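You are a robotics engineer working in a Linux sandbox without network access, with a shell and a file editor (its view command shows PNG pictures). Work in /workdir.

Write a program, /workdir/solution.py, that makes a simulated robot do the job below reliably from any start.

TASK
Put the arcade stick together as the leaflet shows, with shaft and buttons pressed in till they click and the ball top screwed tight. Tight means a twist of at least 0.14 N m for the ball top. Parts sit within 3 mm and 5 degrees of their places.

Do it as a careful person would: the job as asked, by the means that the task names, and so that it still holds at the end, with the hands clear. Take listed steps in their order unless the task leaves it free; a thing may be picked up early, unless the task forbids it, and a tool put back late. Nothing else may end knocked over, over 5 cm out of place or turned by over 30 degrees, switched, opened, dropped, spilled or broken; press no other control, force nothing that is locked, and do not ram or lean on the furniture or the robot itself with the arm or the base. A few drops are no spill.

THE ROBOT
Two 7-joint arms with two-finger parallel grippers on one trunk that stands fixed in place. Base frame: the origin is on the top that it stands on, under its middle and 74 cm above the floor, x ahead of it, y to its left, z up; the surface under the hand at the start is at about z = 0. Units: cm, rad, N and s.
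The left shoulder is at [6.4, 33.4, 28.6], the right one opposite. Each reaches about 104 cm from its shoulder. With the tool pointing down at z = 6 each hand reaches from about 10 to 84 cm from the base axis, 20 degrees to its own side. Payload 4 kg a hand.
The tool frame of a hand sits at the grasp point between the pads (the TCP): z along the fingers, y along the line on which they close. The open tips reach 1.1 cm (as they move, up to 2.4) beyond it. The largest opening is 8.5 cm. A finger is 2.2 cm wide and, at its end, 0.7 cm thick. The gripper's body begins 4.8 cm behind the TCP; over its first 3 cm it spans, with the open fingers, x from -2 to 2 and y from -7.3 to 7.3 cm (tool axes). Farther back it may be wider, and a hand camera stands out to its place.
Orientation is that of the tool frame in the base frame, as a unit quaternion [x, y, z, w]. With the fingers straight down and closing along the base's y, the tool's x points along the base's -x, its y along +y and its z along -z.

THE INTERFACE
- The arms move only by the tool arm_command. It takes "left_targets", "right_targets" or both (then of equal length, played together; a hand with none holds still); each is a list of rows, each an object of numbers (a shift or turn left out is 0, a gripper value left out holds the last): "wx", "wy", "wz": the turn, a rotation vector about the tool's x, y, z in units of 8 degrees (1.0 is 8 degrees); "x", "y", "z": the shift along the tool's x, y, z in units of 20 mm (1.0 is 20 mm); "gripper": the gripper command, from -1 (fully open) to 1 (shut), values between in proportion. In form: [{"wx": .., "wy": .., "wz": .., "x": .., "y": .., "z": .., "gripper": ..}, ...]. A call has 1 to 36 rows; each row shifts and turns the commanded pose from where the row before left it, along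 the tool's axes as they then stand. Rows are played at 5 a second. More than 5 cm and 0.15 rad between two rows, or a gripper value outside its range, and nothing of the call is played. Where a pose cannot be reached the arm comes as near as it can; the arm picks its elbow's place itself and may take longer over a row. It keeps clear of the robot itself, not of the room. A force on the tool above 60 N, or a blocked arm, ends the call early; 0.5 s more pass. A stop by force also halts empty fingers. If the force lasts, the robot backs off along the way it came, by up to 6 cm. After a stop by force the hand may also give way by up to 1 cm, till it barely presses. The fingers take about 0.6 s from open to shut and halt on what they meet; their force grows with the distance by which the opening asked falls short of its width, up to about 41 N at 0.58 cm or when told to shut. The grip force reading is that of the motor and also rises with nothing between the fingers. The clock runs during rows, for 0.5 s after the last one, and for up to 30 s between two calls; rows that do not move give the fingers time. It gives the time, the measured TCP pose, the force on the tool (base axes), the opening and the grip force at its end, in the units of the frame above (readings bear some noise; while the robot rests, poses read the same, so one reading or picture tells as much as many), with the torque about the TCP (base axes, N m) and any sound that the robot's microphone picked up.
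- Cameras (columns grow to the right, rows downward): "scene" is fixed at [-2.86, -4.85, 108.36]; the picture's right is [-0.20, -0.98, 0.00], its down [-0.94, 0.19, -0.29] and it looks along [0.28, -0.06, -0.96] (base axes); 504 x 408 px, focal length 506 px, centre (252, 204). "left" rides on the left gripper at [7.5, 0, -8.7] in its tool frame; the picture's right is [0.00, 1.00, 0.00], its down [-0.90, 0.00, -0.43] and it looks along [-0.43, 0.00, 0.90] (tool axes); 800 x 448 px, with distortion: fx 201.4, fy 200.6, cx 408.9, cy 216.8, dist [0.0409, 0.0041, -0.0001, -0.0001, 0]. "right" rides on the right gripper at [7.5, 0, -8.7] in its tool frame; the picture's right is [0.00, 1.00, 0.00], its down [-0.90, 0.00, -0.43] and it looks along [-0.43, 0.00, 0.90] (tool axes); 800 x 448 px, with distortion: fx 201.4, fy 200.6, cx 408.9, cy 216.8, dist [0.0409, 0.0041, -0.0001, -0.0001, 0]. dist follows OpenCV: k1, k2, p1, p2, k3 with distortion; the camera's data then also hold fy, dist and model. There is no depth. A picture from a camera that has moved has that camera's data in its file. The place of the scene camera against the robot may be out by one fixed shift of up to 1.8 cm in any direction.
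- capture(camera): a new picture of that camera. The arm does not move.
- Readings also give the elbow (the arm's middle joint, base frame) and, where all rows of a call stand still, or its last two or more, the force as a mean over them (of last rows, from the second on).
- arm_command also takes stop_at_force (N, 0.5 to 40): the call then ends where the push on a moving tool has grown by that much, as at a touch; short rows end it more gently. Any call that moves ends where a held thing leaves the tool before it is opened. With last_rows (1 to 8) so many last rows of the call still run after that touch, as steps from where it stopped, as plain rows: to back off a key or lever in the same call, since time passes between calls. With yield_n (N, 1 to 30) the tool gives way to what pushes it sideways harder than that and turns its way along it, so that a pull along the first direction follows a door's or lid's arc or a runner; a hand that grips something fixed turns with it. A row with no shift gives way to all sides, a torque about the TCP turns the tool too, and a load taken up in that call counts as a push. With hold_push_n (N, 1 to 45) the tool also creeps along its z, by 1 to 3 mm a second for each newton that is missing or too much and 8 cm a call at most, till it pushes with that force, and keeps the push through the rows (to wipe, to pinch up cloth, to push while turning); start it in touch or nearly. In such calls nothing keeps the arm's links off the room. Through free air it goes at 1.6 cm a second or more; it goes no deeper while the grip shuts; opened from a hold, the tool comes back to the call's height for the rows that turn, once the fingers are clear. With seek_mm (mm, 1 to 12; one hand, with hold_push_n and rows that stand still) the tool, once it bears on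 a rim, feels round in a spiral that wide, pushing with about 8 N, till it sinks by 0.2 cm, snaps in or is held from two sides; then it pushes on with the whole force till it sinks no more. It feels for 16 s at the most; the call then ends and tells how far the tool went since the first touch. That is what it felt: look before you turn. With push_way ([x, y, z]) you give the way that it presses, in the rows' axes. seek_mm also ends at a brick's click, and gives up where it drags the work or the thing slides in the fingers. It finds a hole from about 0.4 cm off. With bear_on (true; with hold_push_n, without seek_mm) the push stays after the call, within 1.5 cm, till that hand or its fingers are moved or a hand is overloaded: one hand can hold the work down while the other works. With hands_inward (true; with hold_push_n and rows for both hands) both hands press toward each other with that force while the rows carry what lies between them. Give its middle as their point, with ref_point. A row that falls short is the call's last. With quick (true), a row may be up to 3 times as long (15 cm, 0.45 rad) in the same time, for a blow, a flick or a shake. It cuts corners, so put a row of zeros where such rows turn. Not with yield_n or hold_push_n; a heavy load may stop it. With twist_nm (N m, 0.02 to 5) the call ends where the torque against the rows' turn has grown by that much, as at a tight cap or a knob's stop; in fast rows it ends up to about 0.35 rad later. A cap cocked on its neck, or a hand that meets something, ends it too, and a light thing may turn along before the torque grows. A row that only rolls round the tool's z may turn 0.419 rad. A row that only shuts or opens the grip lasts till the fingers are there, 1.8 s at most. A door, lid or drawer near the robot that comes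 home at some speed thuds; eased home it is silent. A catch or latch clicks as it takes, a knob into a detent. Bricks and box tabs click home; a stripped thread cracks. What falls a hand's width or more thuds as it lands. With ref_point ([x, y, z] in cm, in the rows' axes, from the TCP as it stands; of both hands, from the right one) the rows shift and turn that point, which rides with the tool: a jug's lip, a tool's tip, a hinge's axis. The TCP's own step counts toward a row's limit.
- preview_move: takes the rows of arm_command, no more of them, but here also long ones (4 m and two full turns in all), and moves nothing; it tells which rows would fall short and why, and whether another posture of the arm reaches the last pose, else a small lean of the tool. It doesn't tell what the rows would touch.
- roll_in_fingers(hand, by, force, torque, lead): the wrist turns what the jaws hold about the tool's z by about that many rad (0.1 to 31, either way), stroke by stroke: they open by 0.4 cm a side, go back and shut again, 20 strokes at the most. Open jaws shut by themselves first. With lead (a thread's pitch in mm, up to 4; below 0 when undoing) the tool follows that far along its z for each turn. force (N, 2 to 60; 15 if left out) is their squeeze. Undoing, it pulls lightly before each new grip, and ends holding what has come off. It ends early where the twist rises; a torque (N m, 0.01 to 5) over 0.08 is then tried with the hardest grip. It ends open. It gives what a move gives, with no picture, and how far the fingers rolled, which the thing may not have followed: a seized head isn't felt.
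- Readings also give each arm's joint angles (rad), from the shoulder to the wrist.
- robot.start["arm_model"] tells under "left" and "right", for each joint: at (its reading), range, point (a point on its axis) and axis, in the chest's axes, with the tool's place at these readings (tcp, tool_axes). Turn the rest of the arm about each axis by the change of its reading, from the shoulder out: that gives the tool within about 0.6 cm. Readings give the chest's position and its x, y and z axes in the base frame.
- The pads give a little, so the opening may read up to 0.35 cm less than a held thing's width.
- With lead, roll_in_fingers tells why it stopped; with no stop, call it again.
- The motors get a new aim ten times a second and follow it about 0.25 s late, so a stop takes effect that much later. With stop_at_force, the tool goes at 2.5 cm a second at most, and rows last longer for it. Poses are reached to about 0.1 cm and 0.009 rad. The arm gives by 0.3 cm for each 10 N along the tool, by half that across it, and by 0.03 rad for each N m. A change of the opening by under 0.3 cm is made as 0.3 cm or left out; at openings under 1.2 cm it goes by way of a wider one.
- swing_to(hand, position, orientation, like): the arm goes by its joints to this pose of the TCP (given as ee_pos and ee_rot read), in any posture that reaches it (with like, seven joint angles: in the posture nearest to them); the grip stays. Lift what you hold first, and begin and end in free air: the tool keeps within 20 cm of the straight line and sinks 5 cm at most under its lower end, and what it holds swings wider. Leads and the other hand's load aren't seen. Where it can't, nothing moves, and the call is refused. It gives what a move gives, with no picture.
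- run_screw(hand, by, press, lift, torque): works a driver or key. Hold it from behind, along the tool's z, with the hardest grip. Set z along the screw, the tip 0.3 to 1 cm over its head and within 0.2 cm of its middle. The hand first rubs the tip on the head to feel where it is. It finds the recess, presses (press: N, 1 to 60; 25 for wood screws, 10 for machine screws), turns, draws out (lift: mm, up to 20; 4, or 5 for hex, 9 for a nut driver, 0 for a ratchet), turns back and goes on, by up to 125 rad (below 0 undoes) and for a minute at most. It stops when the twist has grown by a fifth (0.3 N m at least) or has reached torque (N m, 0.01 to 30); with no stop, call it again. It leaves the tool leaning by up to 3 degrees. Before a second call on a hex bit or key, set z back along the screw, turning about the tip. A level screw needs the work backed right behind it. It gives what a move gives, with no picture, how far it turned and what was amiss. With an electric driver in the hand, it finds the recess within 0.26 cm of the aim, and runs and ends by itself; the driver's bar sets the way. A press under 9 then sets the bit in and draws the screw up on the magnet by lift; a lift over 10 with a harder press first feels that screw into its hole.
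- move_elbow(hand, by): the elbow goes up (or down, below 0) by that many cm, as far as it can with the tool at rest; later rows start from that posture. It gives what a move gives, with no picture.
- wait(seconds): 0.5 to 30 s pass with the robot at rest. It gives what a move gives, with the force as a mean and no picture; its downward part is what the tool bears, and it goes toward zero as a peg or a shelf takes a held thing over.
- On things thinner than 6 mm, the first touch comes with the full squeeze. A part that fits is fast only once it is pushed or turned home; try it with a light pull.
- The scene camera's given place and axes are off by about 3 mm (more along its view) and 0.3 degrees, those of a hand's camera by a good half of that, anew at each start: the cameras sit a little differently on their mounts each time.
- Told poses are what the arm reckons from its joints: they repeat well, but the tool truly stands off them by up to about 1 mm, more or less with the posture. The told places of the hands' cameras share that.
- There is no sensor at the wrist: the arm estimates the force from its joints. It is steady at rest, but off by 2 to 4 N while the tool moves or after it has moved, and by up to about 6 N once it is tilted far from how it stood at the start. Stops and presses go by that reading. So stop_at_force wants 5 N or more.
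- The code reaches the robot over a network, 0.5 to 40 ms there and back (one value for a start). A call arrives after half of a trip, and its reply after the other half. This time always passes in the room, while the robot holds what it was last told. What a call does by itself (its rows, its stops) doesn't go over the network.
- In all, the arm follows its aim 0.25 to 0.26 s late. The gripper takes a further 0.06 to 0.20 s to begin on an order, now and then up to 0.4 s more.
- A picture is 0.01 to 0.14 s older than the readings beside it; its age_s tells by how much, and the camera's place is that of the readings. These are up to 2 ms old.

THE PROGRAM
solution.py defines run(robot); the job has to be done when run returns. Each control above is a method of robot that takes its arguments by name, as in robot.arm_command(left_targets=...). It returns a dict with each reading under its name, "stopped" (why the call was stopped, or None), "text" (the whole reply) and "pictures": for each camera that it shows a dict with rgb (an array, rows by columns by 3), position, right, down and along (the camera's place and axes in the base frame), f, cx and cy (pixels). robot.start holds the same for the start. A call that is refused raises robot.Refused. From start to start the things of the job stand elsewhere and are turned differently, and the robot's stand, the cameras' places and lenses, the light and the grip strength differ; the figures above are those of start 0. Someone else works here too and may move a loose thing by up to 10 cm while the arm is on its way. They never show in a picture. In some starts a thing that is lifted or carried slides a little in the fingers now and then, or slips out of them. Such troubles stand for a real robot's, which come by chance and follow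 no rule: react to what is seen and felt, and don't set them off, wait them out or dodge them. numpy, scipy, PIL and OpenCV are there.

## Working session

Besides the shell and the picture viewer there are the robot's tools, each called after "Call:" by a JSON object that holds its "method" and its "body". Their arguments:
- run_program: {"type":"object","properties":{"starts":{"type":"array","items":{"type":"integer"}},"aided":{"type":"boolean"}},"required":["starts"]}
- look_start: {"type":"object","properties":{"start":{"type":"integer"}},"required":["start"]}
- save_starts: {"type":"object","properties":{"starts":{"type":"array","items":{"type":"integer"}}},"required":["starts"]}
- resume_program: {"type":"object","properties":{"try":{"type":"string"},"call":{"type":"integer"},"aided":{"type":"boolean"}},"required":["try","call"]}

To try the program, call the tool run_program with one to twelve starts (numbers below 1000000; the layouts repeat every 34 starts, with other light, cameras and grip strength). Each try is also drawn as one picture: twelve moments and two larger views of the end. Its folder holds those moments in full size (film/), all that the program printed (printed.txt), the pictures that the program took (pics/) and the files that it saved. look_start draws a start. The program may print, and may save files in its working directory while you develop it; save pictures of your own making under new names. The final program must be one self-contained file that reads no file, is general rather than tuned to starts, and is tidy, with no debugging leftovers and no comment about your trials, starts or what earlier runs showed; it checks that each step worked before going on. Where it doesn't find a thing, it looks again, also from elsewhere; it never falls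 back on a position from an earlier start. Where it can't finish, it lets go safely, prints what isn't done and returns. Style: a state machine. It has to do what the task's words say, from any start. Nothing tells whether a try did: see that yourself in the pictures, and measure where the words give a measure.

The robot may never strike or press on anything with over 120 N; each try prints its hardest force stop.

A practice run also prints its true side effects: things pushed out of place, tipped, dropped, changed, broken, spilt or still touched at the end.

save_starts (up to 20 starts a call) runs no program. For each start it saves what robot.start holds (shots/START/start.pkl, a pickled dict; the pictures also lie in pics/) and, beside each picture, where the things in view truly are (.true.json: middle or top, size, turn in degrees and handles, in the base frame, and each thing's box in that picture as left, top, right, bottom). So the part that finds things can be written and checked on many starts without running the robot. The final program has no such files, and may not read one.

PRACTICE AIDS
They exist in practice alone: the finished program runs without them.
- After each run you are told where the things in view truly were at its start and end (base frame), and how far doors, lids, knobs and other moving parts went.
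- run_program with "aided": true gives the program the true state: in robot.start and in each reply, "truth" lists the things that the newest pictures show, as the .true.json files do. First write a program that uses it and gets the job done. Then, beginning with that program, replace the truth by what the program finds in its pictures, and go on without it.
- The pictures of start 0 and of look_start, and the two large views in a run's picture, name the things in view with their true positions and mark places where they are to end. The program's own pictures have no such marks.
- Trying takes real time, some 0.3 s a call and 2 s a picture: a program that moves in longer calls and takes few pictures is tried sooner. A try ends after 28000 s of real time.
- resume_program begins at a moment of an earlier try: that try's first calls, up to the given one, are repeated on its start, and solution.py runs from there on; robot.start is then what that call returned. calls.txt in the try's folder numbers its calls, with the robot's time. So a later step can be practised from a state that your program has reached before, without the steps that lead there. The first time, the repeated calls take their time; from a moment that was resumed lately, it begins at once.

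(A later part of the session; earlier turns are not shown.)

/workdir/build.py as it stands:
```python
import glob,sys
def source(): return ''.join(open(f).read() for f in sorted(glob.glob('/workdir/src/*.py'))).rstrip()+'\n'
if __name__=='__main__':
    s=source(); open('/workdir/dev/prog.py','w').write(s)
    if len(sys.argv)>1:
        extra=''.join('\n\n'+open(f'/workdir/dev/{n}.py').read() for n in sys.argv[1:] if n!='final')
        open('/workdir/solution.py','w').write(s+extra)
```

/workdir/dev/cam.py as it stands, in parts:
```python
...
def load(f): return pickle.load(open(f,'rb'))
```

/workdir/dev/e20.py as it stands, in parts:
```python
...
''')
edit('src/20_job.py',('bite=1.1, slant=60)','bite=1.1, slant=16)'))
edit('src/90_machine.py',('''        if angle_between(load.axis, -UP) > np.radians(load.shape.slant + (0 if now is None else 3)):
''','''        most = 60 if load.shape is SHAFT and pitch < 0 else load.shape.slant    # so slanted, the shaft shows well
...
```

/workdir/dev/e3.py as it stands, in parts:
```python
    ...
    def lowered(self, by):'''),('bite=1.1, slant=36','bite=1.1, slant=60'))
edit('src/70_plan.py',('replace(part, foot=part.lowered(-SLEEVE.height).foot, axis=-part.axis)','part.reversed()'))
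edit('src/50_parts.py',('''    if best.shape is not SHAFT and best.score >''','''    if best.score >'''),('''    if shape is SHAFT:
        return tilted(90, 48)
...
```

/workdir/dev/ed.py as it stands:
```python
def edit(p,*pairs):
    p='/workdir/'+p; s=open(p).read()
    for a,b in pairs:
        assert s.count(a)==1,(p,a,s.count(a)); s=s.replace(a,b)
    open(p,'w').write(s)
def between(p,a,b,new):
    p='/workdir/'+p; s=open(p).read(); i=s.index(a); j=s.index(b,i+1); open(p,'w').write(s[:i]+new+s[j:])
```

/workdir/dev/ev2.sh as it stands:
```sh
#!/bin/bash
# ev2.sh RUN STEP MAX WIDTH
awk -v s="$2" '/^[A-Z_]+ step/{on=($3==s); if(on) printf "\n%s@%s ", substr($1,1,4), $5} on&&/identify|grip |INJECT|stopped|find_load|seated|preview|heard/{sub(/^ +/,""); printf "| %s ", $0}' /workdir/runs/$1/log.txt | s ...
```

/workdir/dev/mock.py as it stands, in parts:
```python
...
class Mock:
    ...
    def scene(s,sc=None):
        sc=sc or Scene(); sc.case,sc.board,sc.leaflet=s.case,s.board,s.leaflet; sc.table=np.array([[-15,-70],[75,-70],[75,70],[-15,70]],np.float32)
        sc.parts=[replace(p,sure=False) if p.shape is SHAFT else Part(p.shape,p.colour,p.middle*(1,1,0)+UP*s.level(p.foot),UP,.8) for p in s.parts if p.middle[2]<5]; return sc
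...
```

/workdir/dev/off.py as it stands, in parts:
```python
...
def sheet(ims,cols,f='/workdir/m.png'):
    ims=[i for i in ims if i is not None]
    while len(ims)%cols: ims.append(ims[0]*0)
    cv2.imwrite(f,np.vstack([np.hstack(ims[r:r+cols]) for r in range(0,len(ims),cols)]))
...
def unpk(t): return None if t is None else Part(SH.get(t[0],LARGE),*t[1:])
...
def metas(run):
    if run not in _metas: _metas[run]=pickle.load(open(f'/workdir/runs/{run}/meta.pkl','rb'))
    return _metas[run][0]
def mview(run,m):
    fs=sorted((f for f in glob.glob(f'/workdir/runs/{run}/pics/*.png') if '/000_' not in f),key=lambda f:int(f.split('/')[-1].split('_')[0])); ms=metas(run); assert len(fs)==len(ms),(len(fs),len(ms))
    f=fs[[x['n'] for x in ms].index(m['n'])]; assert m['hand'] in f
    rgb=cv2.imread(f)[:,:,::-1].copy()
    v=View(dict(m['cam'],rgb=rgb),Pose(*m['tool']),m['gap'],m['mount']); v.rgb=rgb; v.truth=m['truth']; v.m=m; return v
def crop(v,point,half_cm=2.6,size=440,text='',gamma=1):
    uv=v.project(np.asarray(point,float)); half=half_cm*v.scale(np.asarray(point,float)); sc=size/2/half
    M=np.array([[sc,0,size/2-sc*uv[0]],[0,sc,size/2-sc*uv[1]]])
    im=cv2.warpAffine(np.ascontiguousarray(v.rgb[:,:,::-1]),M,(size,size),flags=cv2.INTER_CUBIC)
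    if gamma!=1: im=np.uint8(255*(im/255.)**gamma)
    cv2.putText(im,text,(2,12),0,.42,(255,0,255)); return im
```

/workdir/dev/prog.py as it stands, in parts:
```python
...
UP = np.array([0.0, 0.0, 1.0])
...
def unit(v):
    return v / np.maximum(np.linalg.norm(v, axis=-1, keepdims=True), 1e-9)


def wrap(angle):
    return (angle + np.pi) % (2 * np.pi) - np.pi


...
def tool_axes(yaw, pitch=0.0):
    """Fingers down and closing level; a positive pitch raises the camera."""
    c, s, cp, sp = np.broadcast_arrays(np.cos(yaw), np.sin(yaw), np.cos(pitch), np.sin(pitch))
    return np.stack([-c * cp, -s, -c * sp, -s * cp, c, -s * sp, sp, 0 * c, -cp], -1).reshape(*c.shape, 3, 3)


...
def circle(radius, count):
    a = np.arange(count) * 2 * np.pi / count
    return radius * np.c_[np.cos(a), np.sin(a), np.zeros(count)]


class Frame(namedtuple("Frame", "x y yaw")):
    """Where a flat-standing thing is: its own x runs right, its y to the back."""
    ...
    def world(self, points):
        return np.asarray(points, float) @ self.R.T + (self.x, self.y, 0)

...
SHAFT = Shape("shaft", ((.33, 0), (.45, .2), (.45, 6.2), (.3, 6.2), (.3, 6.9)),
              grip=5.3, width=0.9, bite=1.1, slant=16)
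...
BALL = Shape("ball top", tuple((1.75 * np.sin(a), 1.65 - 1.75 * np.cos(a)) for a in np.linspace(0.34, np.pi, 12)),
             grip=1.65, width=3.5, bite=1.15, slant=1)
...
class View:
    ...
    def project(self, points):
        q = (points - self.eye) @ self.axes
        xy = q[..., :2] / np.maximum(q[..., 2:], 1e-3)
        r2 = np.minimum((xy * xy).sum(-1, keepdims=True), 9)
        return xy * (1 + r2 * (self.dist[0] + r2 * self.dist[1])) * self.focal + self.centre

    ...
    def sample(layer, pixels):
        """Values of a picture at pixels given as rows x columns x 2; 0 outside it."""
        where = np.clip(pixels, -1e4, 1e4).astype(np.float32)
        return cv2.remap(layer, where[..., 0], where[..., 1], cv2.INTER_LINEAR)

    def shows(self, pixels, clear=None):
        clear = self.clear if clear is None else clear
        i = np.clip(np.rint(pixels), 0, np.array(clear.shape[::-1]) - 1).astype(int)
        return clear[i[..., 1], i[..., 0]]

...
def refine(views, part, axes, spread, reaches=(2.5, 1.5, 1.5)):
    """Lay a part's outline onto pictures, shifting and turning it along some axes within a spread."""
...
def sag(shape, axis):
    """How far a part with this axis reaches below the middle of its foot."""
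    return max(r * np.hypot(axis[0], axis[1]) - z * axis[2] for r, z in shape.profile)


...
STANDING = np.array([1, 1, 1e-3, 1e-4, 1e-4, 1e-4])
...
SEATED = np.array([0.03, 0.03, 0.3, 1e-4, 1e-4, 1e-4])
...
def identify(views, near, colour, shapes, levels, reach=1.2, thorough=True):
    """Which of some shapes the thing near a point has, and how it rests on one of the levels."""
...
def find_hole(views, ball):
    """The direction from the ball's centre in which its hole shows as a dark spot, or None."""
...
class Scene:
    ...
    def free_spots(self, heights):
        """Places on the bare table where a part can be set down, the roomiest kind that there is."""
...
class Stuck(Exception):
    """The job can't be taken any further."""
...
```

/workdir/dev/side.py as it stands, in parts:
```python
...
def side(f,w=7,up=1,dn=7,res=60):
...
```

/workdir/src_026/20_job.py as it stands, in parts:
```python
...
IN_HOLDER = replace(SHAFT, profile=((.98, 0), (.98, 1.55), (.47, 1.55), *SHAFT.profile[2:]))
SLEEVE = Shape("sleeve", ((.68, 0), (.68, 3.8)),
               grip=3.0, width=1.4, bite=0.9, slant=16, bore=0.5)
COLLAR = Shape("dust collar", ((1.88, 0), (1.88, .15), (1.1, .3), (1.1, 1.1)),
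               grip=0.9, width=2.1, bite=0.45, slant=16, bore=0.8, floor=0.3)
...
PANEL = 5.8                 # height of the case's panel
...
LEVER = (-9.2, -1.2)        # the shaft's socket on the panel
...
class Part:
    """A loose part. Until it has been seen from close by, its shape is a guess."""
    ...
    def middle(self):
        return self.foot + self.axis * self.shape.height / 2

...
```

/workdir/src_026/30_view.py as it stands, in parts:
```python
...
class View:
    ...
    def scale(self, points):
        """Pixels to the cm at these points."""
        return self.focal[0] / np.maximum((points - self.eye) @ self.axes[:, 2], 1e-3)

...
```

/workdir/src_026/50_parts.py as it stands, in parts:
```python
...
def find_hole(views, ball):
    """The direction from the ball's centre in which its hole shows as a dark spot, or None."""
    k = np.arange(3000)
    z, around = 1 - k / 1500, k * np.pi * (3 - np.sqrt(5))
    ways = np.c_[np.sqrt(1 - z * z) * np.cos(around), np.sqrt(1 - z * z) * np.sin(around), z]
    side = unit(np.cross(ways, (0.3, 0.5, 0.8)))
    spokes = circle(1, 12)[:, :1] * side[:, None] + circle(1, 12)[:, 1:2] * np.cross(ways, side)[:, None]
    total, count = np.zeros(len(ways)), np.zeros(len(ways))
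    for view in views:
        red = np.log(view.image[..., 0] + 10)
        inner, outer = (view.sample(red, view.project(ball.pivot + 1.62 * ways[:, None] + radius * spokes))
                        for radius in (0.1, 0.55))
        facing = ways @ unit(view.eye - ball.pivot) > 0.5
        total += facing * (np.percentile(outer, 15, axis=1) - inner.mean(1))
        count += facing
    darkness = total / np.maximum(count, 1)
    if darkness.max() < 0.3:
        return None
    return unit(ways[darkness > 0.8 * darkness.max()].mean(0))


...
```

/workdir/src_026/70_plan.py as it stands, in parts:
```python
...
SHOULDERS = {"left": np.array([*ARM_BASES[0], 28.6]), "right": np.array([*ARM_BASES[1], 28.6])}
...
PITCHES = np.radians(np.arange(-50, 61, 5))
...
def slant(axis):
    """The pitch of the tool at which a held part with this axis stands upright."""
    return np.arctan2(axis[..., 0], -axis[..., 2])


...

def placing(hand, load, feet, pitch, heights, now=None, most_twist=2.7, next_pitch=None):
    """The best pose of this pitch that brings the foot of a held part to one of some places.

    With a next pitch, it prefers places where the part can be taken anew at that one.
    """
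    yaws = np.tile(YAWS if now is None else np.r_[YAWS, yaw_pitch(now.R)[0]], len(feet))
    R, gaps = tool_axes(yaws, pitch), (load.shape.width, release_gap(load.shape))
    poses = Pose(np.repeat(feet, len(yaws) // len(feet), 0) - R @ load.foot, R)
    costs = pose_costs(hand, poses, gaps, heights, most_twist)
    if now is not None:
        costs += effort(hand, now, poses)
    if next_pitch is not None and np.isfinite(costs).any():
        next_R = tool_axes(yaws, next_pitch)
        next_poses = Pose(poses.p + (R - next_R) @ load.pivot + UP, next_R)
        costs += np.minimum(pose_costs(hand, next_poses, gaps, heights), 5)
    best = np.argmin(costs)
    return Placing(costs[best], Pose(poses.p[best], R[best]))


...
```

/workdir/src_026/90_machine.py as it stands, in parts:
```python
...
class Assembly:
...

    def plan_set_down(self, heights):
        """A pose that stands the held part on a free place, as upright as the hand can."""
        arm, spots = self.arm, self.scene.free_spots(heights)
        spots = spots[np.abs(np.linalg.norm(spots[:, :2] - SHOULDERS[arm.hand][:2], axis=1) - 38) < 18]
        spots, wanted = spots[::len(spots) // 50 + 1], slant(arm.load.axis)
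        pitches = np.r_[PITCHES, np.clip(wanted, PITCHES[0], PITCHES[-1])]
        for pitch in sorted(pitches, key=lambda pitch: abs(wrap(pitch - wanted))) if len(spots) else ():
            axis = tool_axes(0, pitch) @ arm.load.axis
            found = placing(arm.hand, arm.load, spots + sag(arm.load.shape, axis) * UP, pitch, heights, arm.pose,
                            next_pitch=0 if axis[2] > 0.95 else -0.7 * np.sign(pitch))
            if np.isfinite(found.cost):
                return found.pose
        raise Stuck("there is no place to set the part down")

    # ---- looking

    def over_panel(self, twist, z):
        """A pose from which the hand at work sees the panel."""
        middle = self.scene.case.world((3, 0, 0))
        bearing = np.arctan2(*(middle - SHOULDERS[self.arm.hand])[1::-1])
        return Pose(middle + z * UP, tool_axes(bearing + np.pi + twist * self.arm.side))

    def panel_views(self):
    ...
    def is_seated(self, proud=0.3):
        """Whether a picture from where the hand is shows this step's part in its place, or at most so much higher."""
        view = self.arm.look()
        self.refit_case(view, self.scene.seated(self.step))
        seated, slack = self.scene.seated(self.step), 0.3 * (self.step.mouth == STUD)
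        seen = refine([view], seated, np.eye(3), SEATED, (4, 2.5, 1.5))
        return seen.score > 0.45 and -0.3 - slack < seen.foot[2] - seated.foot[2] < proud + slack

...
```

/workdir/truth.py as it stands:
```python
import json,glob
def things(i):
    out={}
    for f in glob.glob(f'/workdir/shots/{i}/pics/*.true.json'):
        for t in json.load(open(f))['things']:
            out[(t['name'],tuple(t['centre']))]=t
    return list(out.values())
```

```bash
cd /workdir/dev; cat > e21.py <<'E'
from ed import *
edit('src/20_job.py',('((.68, 0), (.68, 3.8))','((.645, 0), (.645, 3.8))'),('((1.88, 0), (1.88, .15), (1.1, .3), (1.1, 1.1))','((1.89, 0), (1.89, .15), (1.11, .3), (1.11, 1.1))'))
E
python e21.py; cat > t51.py <<'E'
from off import *
import os
pos,neg=[],[]
for run in sorted(os.path.basename(f) for f in glob.glob('/workdir/runs/02[2456]_*')):
    for m in metas(run):
        if m['fitted']==11 and m['state'] in('CHECK','LOST','SEEK'):
            v=mview(run,m); case=Frame(*m['case']); s=Part(SLEEVE,'black',case.world((*LEVER,PANEL)),UP)
            t=[t for t in m['truth'] or () if 'sleeve' in t['name']]; ok=bool(t) and np.linalg.norm(s.middle-t[0]['centre'])<.5
            if not v.shows(v.project(s.middle[None])).all() or (m['state']=='SEEK' and len(neg)>25): continue
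            f=refine([v],s,np.eye(3),SEATED,(4,2.5,1.5))
            (pos if ok else neg).append((round(f.score,2),m['state'][0]))
print(sorted(pos)); print(sorted(neg))
E
python t51.py | sed "s/np.float64//g; s/[()' ]//g"
```

```text
[0.21,S,0.21,S,0.25,S,0.26,S,0.27,S,0.28,C,0.28,S,0.33,C,0.5,C,0.52,C,0.53,C,0.55,C,0.58,C,0.59,C,0.6,S,0.65,C,0.65,C,0.68,C,0.68,C,0.7,C,0.71,C,0.72,C,0.75,C,0.75,L,0.75,S,0.79,S,0.8,C,0.81,C,0.82,C,0.83,C,0.84,C,0.85,C,0.86,C,0.86,C,0.87,C,0.88,C,0.88,C,0.88,C,0.88,C,0.88,C,0.88,L,0.89,C,0.89,C,0.9,C,0.9,C,0.9,C,0.9,C]
[0.19,L,0.21,L,0.24,S,0.25,C,0.25,S,0.25,S,0.26,S,0.28,S,0.28,S,0.3,S,0.3,S,0.3,S,0.32,S,0.33,S,0.33,S,0.35,S,0.35,S,0.36,S,0.38,C,0.41,L,0.43,S,0.78,C]
```

```bash
cd /workdir/dev; cat > e22.py <<'E'
from ed import *
edit('src/90_machine.py',('seen.score > 0.45 and','seen.score > 0.47 and'))
between('src/90_machine.py','    def plan_set_down','    # ---- looking','''    def plan_set_down(self, heights):
        """A pose that stands the held part on a free place, as upright as the hand can. A slanted shaft is laid flat."""
        arm, spots, upright = self.arm, self.scene.free_spots(heights), slant(self.arm.load.axis)
        spots = spots[np.abs(np.linalg.norm(spots[:, :2] - SHOULDERS[arm.hand][:2], axis=1) - 38) < 18]
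        spots, flat = spots[::len(spots) // 50 + 1], arm.load.shape is SHAFT and abs(upright) > 0.3
        wanted = upright - flat * np.copysign(np.pi / 2, upright)
        pitches = np.r_[PITCHES, np.clip(wanted, PITCHES[0], PITCHES[-1])]
        for pitch in sorted(pitches, key=lambda pitch: abs(wrap(pitch - wanted))) if len(spots) else ():
            axis = tool_axes(0, pitch) @ arm.load.axis
            again = (np.pi * (upright > 0), 0.55) if flat else (0, 0 if axis[2] > 0.95 else -0.7 * np.sign(pitch))
            feet = spots + sag(arm.load.shape, axis) * UP
            found = placing(arm.hand, arm.load, feet, pitch, heights, arm.pose, again=again)
            if np.isfinite(found.cost):
                return found.pose
        raise Stuck("there is no place to set the part down")

''')
edit('src/70_plan.py',('most_twist=2.7, next_pitch=None)','most_twist=2.7, again=None)'),
('With a next pitch, it prefers places where the part can be taken anew at that one.','Given a further turn and a pitch as "again", it prefers places where the part can be taken anew like that.'),
('if next_pitch is not None and','if again is not None and'),('tool_axes(yaws, next_pitch)','tool_axes(yaws + again[0], again[1])'))
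E
python e22.py; cd ..; dev/ev2.sh 026_start99 13 30 170 | grep -v "^AIM"; dev/ev2.sh 026_start53 4 10 330; dev/ev2.sh 026_start98 13 10 130
```

```text
INSP@360 | red mid[47.66 -8.21 1.7 ] ax[0. -0. 1.] s0.76~ err[0.16 -0.01 -0. ] tilt 0 | left cost 27.4 p[47.66 -8.21 2.82] yp[0. 0.] 
SET_@369 
INSP@374 | red mid[45.43 34.15 1.7 ] ax[0. 0. 1.] s0.81~ err[0.13 0.15 -0. ] tilt 46 | left cost 12.3 p[45.43 34.15 2.82] yp[-78. 0.] 
SET_@383 
INSP@388 | red mid[44.92 33.14 1.7 ] ax[0. -0. 1.] s0.83~ err[0.12 0.04 -0. ] tilt 78 | left cost 10.3 p[44.92 33.14 2.82] yp[-104. 0.] 
SET_@397 
INSP@402 | red mid[45.35 32.45 1.7 ] ax[0. 0. 1.] s0.79~ err[0.15 0.05 -0. ] tilt 106 | left cost 19.7 p[44.88 31.29 2.9 ] yp[68. -45.] 
SET_@411 
INSP@416 | red mid[10.09 -12.35 1.7 ] ax[-0. -0. 1.] s0.79~ err[-0.01 -0.15 -0. ] tilt 0 | left cost 1.0 p[10.09 -12.35 2.82] yp[30. 0.] 
ALIG@427 | foot [-0.04 0. 2.89]->[-0.02 -0.03 2.89] slant 0.0->0.0 s0.74 ~ err[0.04 -0.05 -0.04] tilt 1 
INSE@428 | 431 569.0 arm_ l n5 p[32.38 -4.49 13.26] y59.7/-0.2/0.3 F[-1 -1 1] g3.43 sf7  5  
THRE@431 | 434 574.5 arm_ l n8 p[32.36 -4.45 13.23] y-8.8/0.0/0.2 F[-3 2 0] g3.43 sf6  3  
SCRE@435 | 438 763.8 roll l n0 p[32.38 -4.4 12.67] y54.3/-0.1/-1.1 F[-1 -1 1] g5.12 {'by': 20, 'force': 20, 'torque': 0.35, 'lead': 1.0} fingers rolled: 10.996 | strokes:
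CHEC@441 | refine: seated s0.79 dz -0.01 ~ err[0.13 -0.08 0.04] tilt 0 
INSP@129 | 130 preview n22 left hand would fall short: row 16, 17, 18 (row 16: the arm would meet the other arm; short by 0.5 cm and 0.052 rad; another posture of the arm reaches the last pose) 
RECO@130 
INSP@131 | 132 preview n12 left hand would fall short: row 8 (row 8: the arm would meet the other arm; short by 0.5 cm and 0.017 rad; another posture of the arm reaches the last pose) 
RECO@132 
INSP@133 | green large button mid[14.78 -22.61 1.4 ] ax[0. 0. 1.] s0.68~ large button err[-0.12 -0.01 -0. ] tilt 0 | left cost 8.3 p[14.78 -22.61 3.38] yp[-165. 0.] 
AIM@136 | green large button mid[14.78 -22.62 1.4 ] ax[0. 0. 1.] s0.69~ large button err[-0.12 -0.02 -0. ] tilt 0 | left cost 8.0 p[14.78 -22.62 3.38] yp[-165. 0.] 
ALIG@144 | foot [0.05 0. 3.36]->[0.07 0.01 3.34] slant -0.2->-0.7 s0.71 ~ large button err[0.04 0.11 0.04] tilt 0 
PRES@150 | 154 197.5 arm_ l n4 p[34.1 -20.53 8.99] y90.1/0.0/0.0 F[-6 10 35] g0.00 {'hold_push_n': 35} heard: snap 
INSP@358 | red mid[30.13 38.37 1.7 ] ax[0. -0. 1.] s0.83~ err[0.13 0.17 -0. ] tilt 0 | left cost 11.6 p[30.18 38.46 2.81] yp[60. 5
AIM@361 | red mid[30.11 38.37 1.7 ] ax[0. -0. 1.] s0.73~ err[0.11 0.17 -0. ] tilt 0 | left cost 11.6 p[30.16 38.46 2.81] yp[60. 5.
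SET_@367 
INSP@372 | red mid[45.1 39.91 1.7 ] ax[0. -0. 1.] s0.83~ err[0.1 0.21 -0. ] tilt 0 | left cost 0.4 p[45.1 39.91 2.82] yp[90. 0.] 
AIM@375 | red mid[45.05 39.91 1.7 ] ax[0. -0. 1.] s0.67~ err[0.05 0.21 -0. ] tilt 0 | left cost 0.4 p[45.05 39.91 2.82] yp[90. 0.]
ALIG@383 | foot [0.02 0. 2.86]->[-0.02 0.01 2.86] slant -0.2->-0.2 s0.75 ~ err[0.09 0.13 0.03] tilt 0 
INSE@384 | 387 489.9 arm_ l n5 p[32.43 5.68 13.25] y90.0/0.0/-0.5 F[-1 1 1] g3.35 sf7  5  
THRE@387 | 390 495.5 arm_ l n8 p[32.51 5.64 13.21] y21.5/0.1/-0.1 F[0 0 -1] g3.35 sf6  3  
SCRE@391 | 394 684.2 roll l n0 p[32.42 5.55 12.56] y95.1/-0.2/-0.0 F[1 0 1] g4.87 {'by': 20, 'force': 20, 'torque': 0.35, 'lead': 
CHEC@397 | refine: seated s0.81 dz 0.03 ~ err[0.13 0.05 0.08] tilt 0 
```

```bash
cd /workdir/dev; cat > t52.py <<'E'
from off import *
ims=[]
for run in ('026_start99','026_start98'):
    ms=[m for m in metas(run) if m['fitted']==13 and m['state'] in('INSPECT','AIM')][:8 if '99' in run else 2]; prev=None
    for m in ms:
        v=mview(run,m); t=[t for t in m['truth'] if 'ball' in t['name']][0]; c=np.array(t['centre'])
        vs=[v] if m['state']=='INSPECT' else [prev,v]; prev=v
        b=identify(vs,c,'red',[BALL],[0]); h=find_hole(vs,b); im=crop(v,c,2.6,240,'%d t%d %s'%(m['n'],t['tilt'],'-' if h is None else round(np.degrees(np.arccos(-h[2])))))
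        if h is not None:
            q=(v.project(b.pivot+1.65*h)-v.project(c))*120/(2.6*v.scale(c))+120; cv2.circle(im,tuple(int(x) for x in q),14,(0,255,0),1)
        ims.append(im)
sheet(ims,5)
E
python t52.py; sed -n 1,95p ../src/30_view.py | grep -n "def \|clear"
```

```text
7:    def __init__(self, picture, tool, gap, mount, blinds=()):
19:        self.clear = ~self.mask(hand + list(blinds), 2)
20:        self.clear[[0, 1, -2, -1]] = self.clear[:, [0, 1, -2, -1]] = False
22:    def remount(self, mount):
27:    def project(self, points):
33:    def ray(self, pixel):
40:    def on_level(self, pixel, z):
44:    def scale(self, points):
49:    def sample(layer, pixels):
54:    def shows(self, pixels, clear=None):
55:        clear = self.clear if clear is None else clear
56:        i = np.clip(np.rint(pixels), 0, np.array(clear.shape[::-1]) - 1).astype(int)
57:        return clear[i[..., 1], i[..., 0]]
59:    def mask(self, solids, grow):
69:    def normals(self, points, tangents):
75:    def edges(self, pixels, normals, reach, brightening=False):
76:        """Seek the nearest clear edge along each normal: its offset, and whether there is one."""
```

View /workdir/m.png

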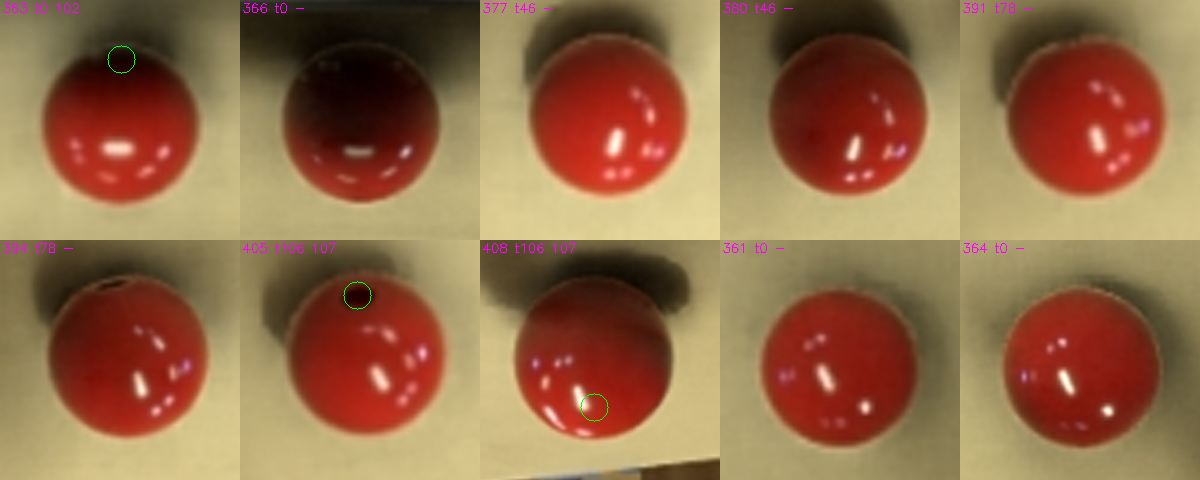

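```bash
cd /workdir/dev; cat > t53.py <<'E'
from off import *
import os
if not os.path.exists('ball.pkl'):
    D=[]
    for run in sorted(os.path.basename(f) for f in glob.glob('/workdir/runs/02[12456]_*')):
        prev=None
        for m in metas(run):
            if m['fitted']!=13 or m['state'] not in('INSPECT','AIM','SEEK_HOLE'): continue
            t=[t for t in m['truth'] or () if 'ball' in t['name']]
            if not t or np.linalg.norm(unpk(m['part']).middle-t[0]['centre'])>2: continue
            v=mview(run,m); c=np.array(t[0]['centre'])
            b=refine([v],Part(BALL,'red',c*(1,1,0)+UP*round(c[2]-1.7,1),UP),np.eye(3),STANDING,(4,2.5,1.5))
            if b.score>.4: D.append((run,m,b.foot,t[0]['tilt']))
    pickle.dump(D,open('ball.pkl','wb'))
D=pickle.load(open('ball.pkl','rb'))
k=np.arange(3000); z,around=1-k/1500,k*np.pi*(3-np.sqrt(5))
ways=np.c_[np.sqrt(1-z*z)*np.cos(around),np.sqrt(1-z*z)*np.sin(around),z]; side=unit(np.cross(ways,(.3,.5,.8)))
spokes=circle(1,12)[:,:1]*side[:,None]+circle(1,12)[:,1:2]*np.cross(ways,side)[:,None]
res={}
for run,m,foot,tilt in D:
    v=mview(run,m); ball=Part(BALL,'red',foot,UP); fac=ways@unit(v.eye-ball.pivot)
    inner,outer=(v.sample(v.image,v.project(ball.pivot+1.62*ways[:,None]+r*spokes)) for r in(.1,.55))
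    for name,g,pc,f in (('old',0,15,.5),('g.5',.5,15,.5),('g.8',.8,15,.5),('g1',1,15,.5),('p5',0,0,.5),('f.6',0,15,.6),('g.5f.4',.5,15,.4)):
        d=(fac>f)*(np.percentile(np.log(np.maximum(outer[...,0]-g*outer[...,1],0)+10),pc,axis=1)-np.log(inner[...,0]+10).mean(1))
        h=ways[d.argmax()]; res.setdefault(name,[]).append((d.max(),abs(np.degrees(np.arccos(-h[2]))-tilt)<13 and tilt>20))
for n,r in res.items():
    r=np.array(r); ok=r[:,1]>0; print(n,len(r),'true>',[int((r[ok,0]>t).sum()) for t in(.15,.2,.3,.4)],'false',np.sort(r[~ok,0])[::-1][:8])
E
python t53.py
```

```text
old 295 true> [31, 31, 31, 27] false [0.67 0.46 0.32 0.29 0.19 0.18 0.17 0.17]
g.5 295 true> [29, 26, 22, 21] false [ 0.16  0.11  0.07  0.04 -0.   -0.   -0.   -0.  ]
g.8 295 true> [21, 21, 19, 17] false [ 0.02 -0.   -0.   -0.   -0.   -0.   -0.   -0.  ]
g1 295 true> [19, 17, 16, 15] false [-0. -0. -0. -0. -0. -0. -0. -0.]
p5 295 true> [31, 29, 28, 26] false [0.26 0.25 0.21 0.2  0.15 0.15 0.14 0.13]
f.6 295 true> [28, 28, 28, 25] false [0.67 0.46 0.29 0.19 0.19 0.18 0.16 0.13]
g.5f.4 295 true> [30, 28, 23, 22] false [ 0.16  0.11  0.07  0.04 -0.   -0.   -0.   -0.  ]
```

```bash
cd /workdir/dev; cat > e23.py <<'E'
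from ed import *
edit('src/50_parts.py',('''        red = np.log(view.image[..., 0] + 10)
        inner, outer = (view.sample(red, view.project(ball.pivot + 1.62 * ways[:, None] + radius * spokes))
                        for radius in (0.1, 0.55))
        facing = ways @ unit(view.eye - ball.pivot) > 0.5
        total += facing * (np.percentile(outer, 15, axis=1) - inner.mean(1))
''','''        inner, outer = (view.sample(view.image, view.project(ball.pivot + 1.62 * ways[:, None] + radius * spokes))
                        for radius in (0.1, 0.55))
        red_around = np.percentile(np.maximum(outer @ (1, -0.5, 0), 0), 15, axis=1)
        facing = ways @ unit(view.eye - ball.pivot) > 0.4
        total += facing * (np.log(red_around + 10) - np.log(inner[..., 0] + 10).mean(1))
'''),('if darkness.max() < 0.3:','if darkness.max() < 0.2:'))
E
python e23.py; cat > t54.py <<'E'
from off import *
D=pickle.load(open('ball.pkl','rb')); o=[]
for run,m,foot,tilt in D:
    h=find_hole([mview(run,m)],Part(BALL,'red',foot,UP))
    if h is not None: o.append((round(np.degrees(np.arccos(-h[2]))),tilt))
print(o)
E
python t54.py; cd ..; python build.py wrap; cd dev; python mock.py 0 13 22 2>&1 | tail -3;  cd ..; awk 'length>120{print FILENAME": "FNR": "length}' src/*.py
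```

```text
[(137, 138), (109, 106), (165, 163), (166, 163), (165, 163), (166, 163), (165, 163), (166, 163), (165, 163), (166, 163), (137, 138), (75, 78), (73, 78), (111, 106), (74, 78), (138, 138), (107, 106), (106, 106), (106, 106), (142, 139), (142, 139), (102, 106), (139, 139), (139, 139), (106, 106), (107, 106), (140, 139), (107, 106)]
13 OK  14 t411 strain 0.95 cpu 27 [] 0sur 13set 13set 
22 OK  14 t431 strain 1.00 cpu 21 [] 0sur 6set 8set 11set 13set 
src/50_parts.py: 54: 123
src/60_scene.py: 180: 121
src/60_scene.py: 189: 121
src/60_scene.py: 213: 126
src/60_scene.py: 223: 122
src/90_machine.py: 10: 122
src/90_machine.py: 97: 123
src/90_machine.py: 126: 121
src/90_machine.py: 190: 122
src/90_machine.py: 315: 129
src/90_machine.py: 563: 128
```

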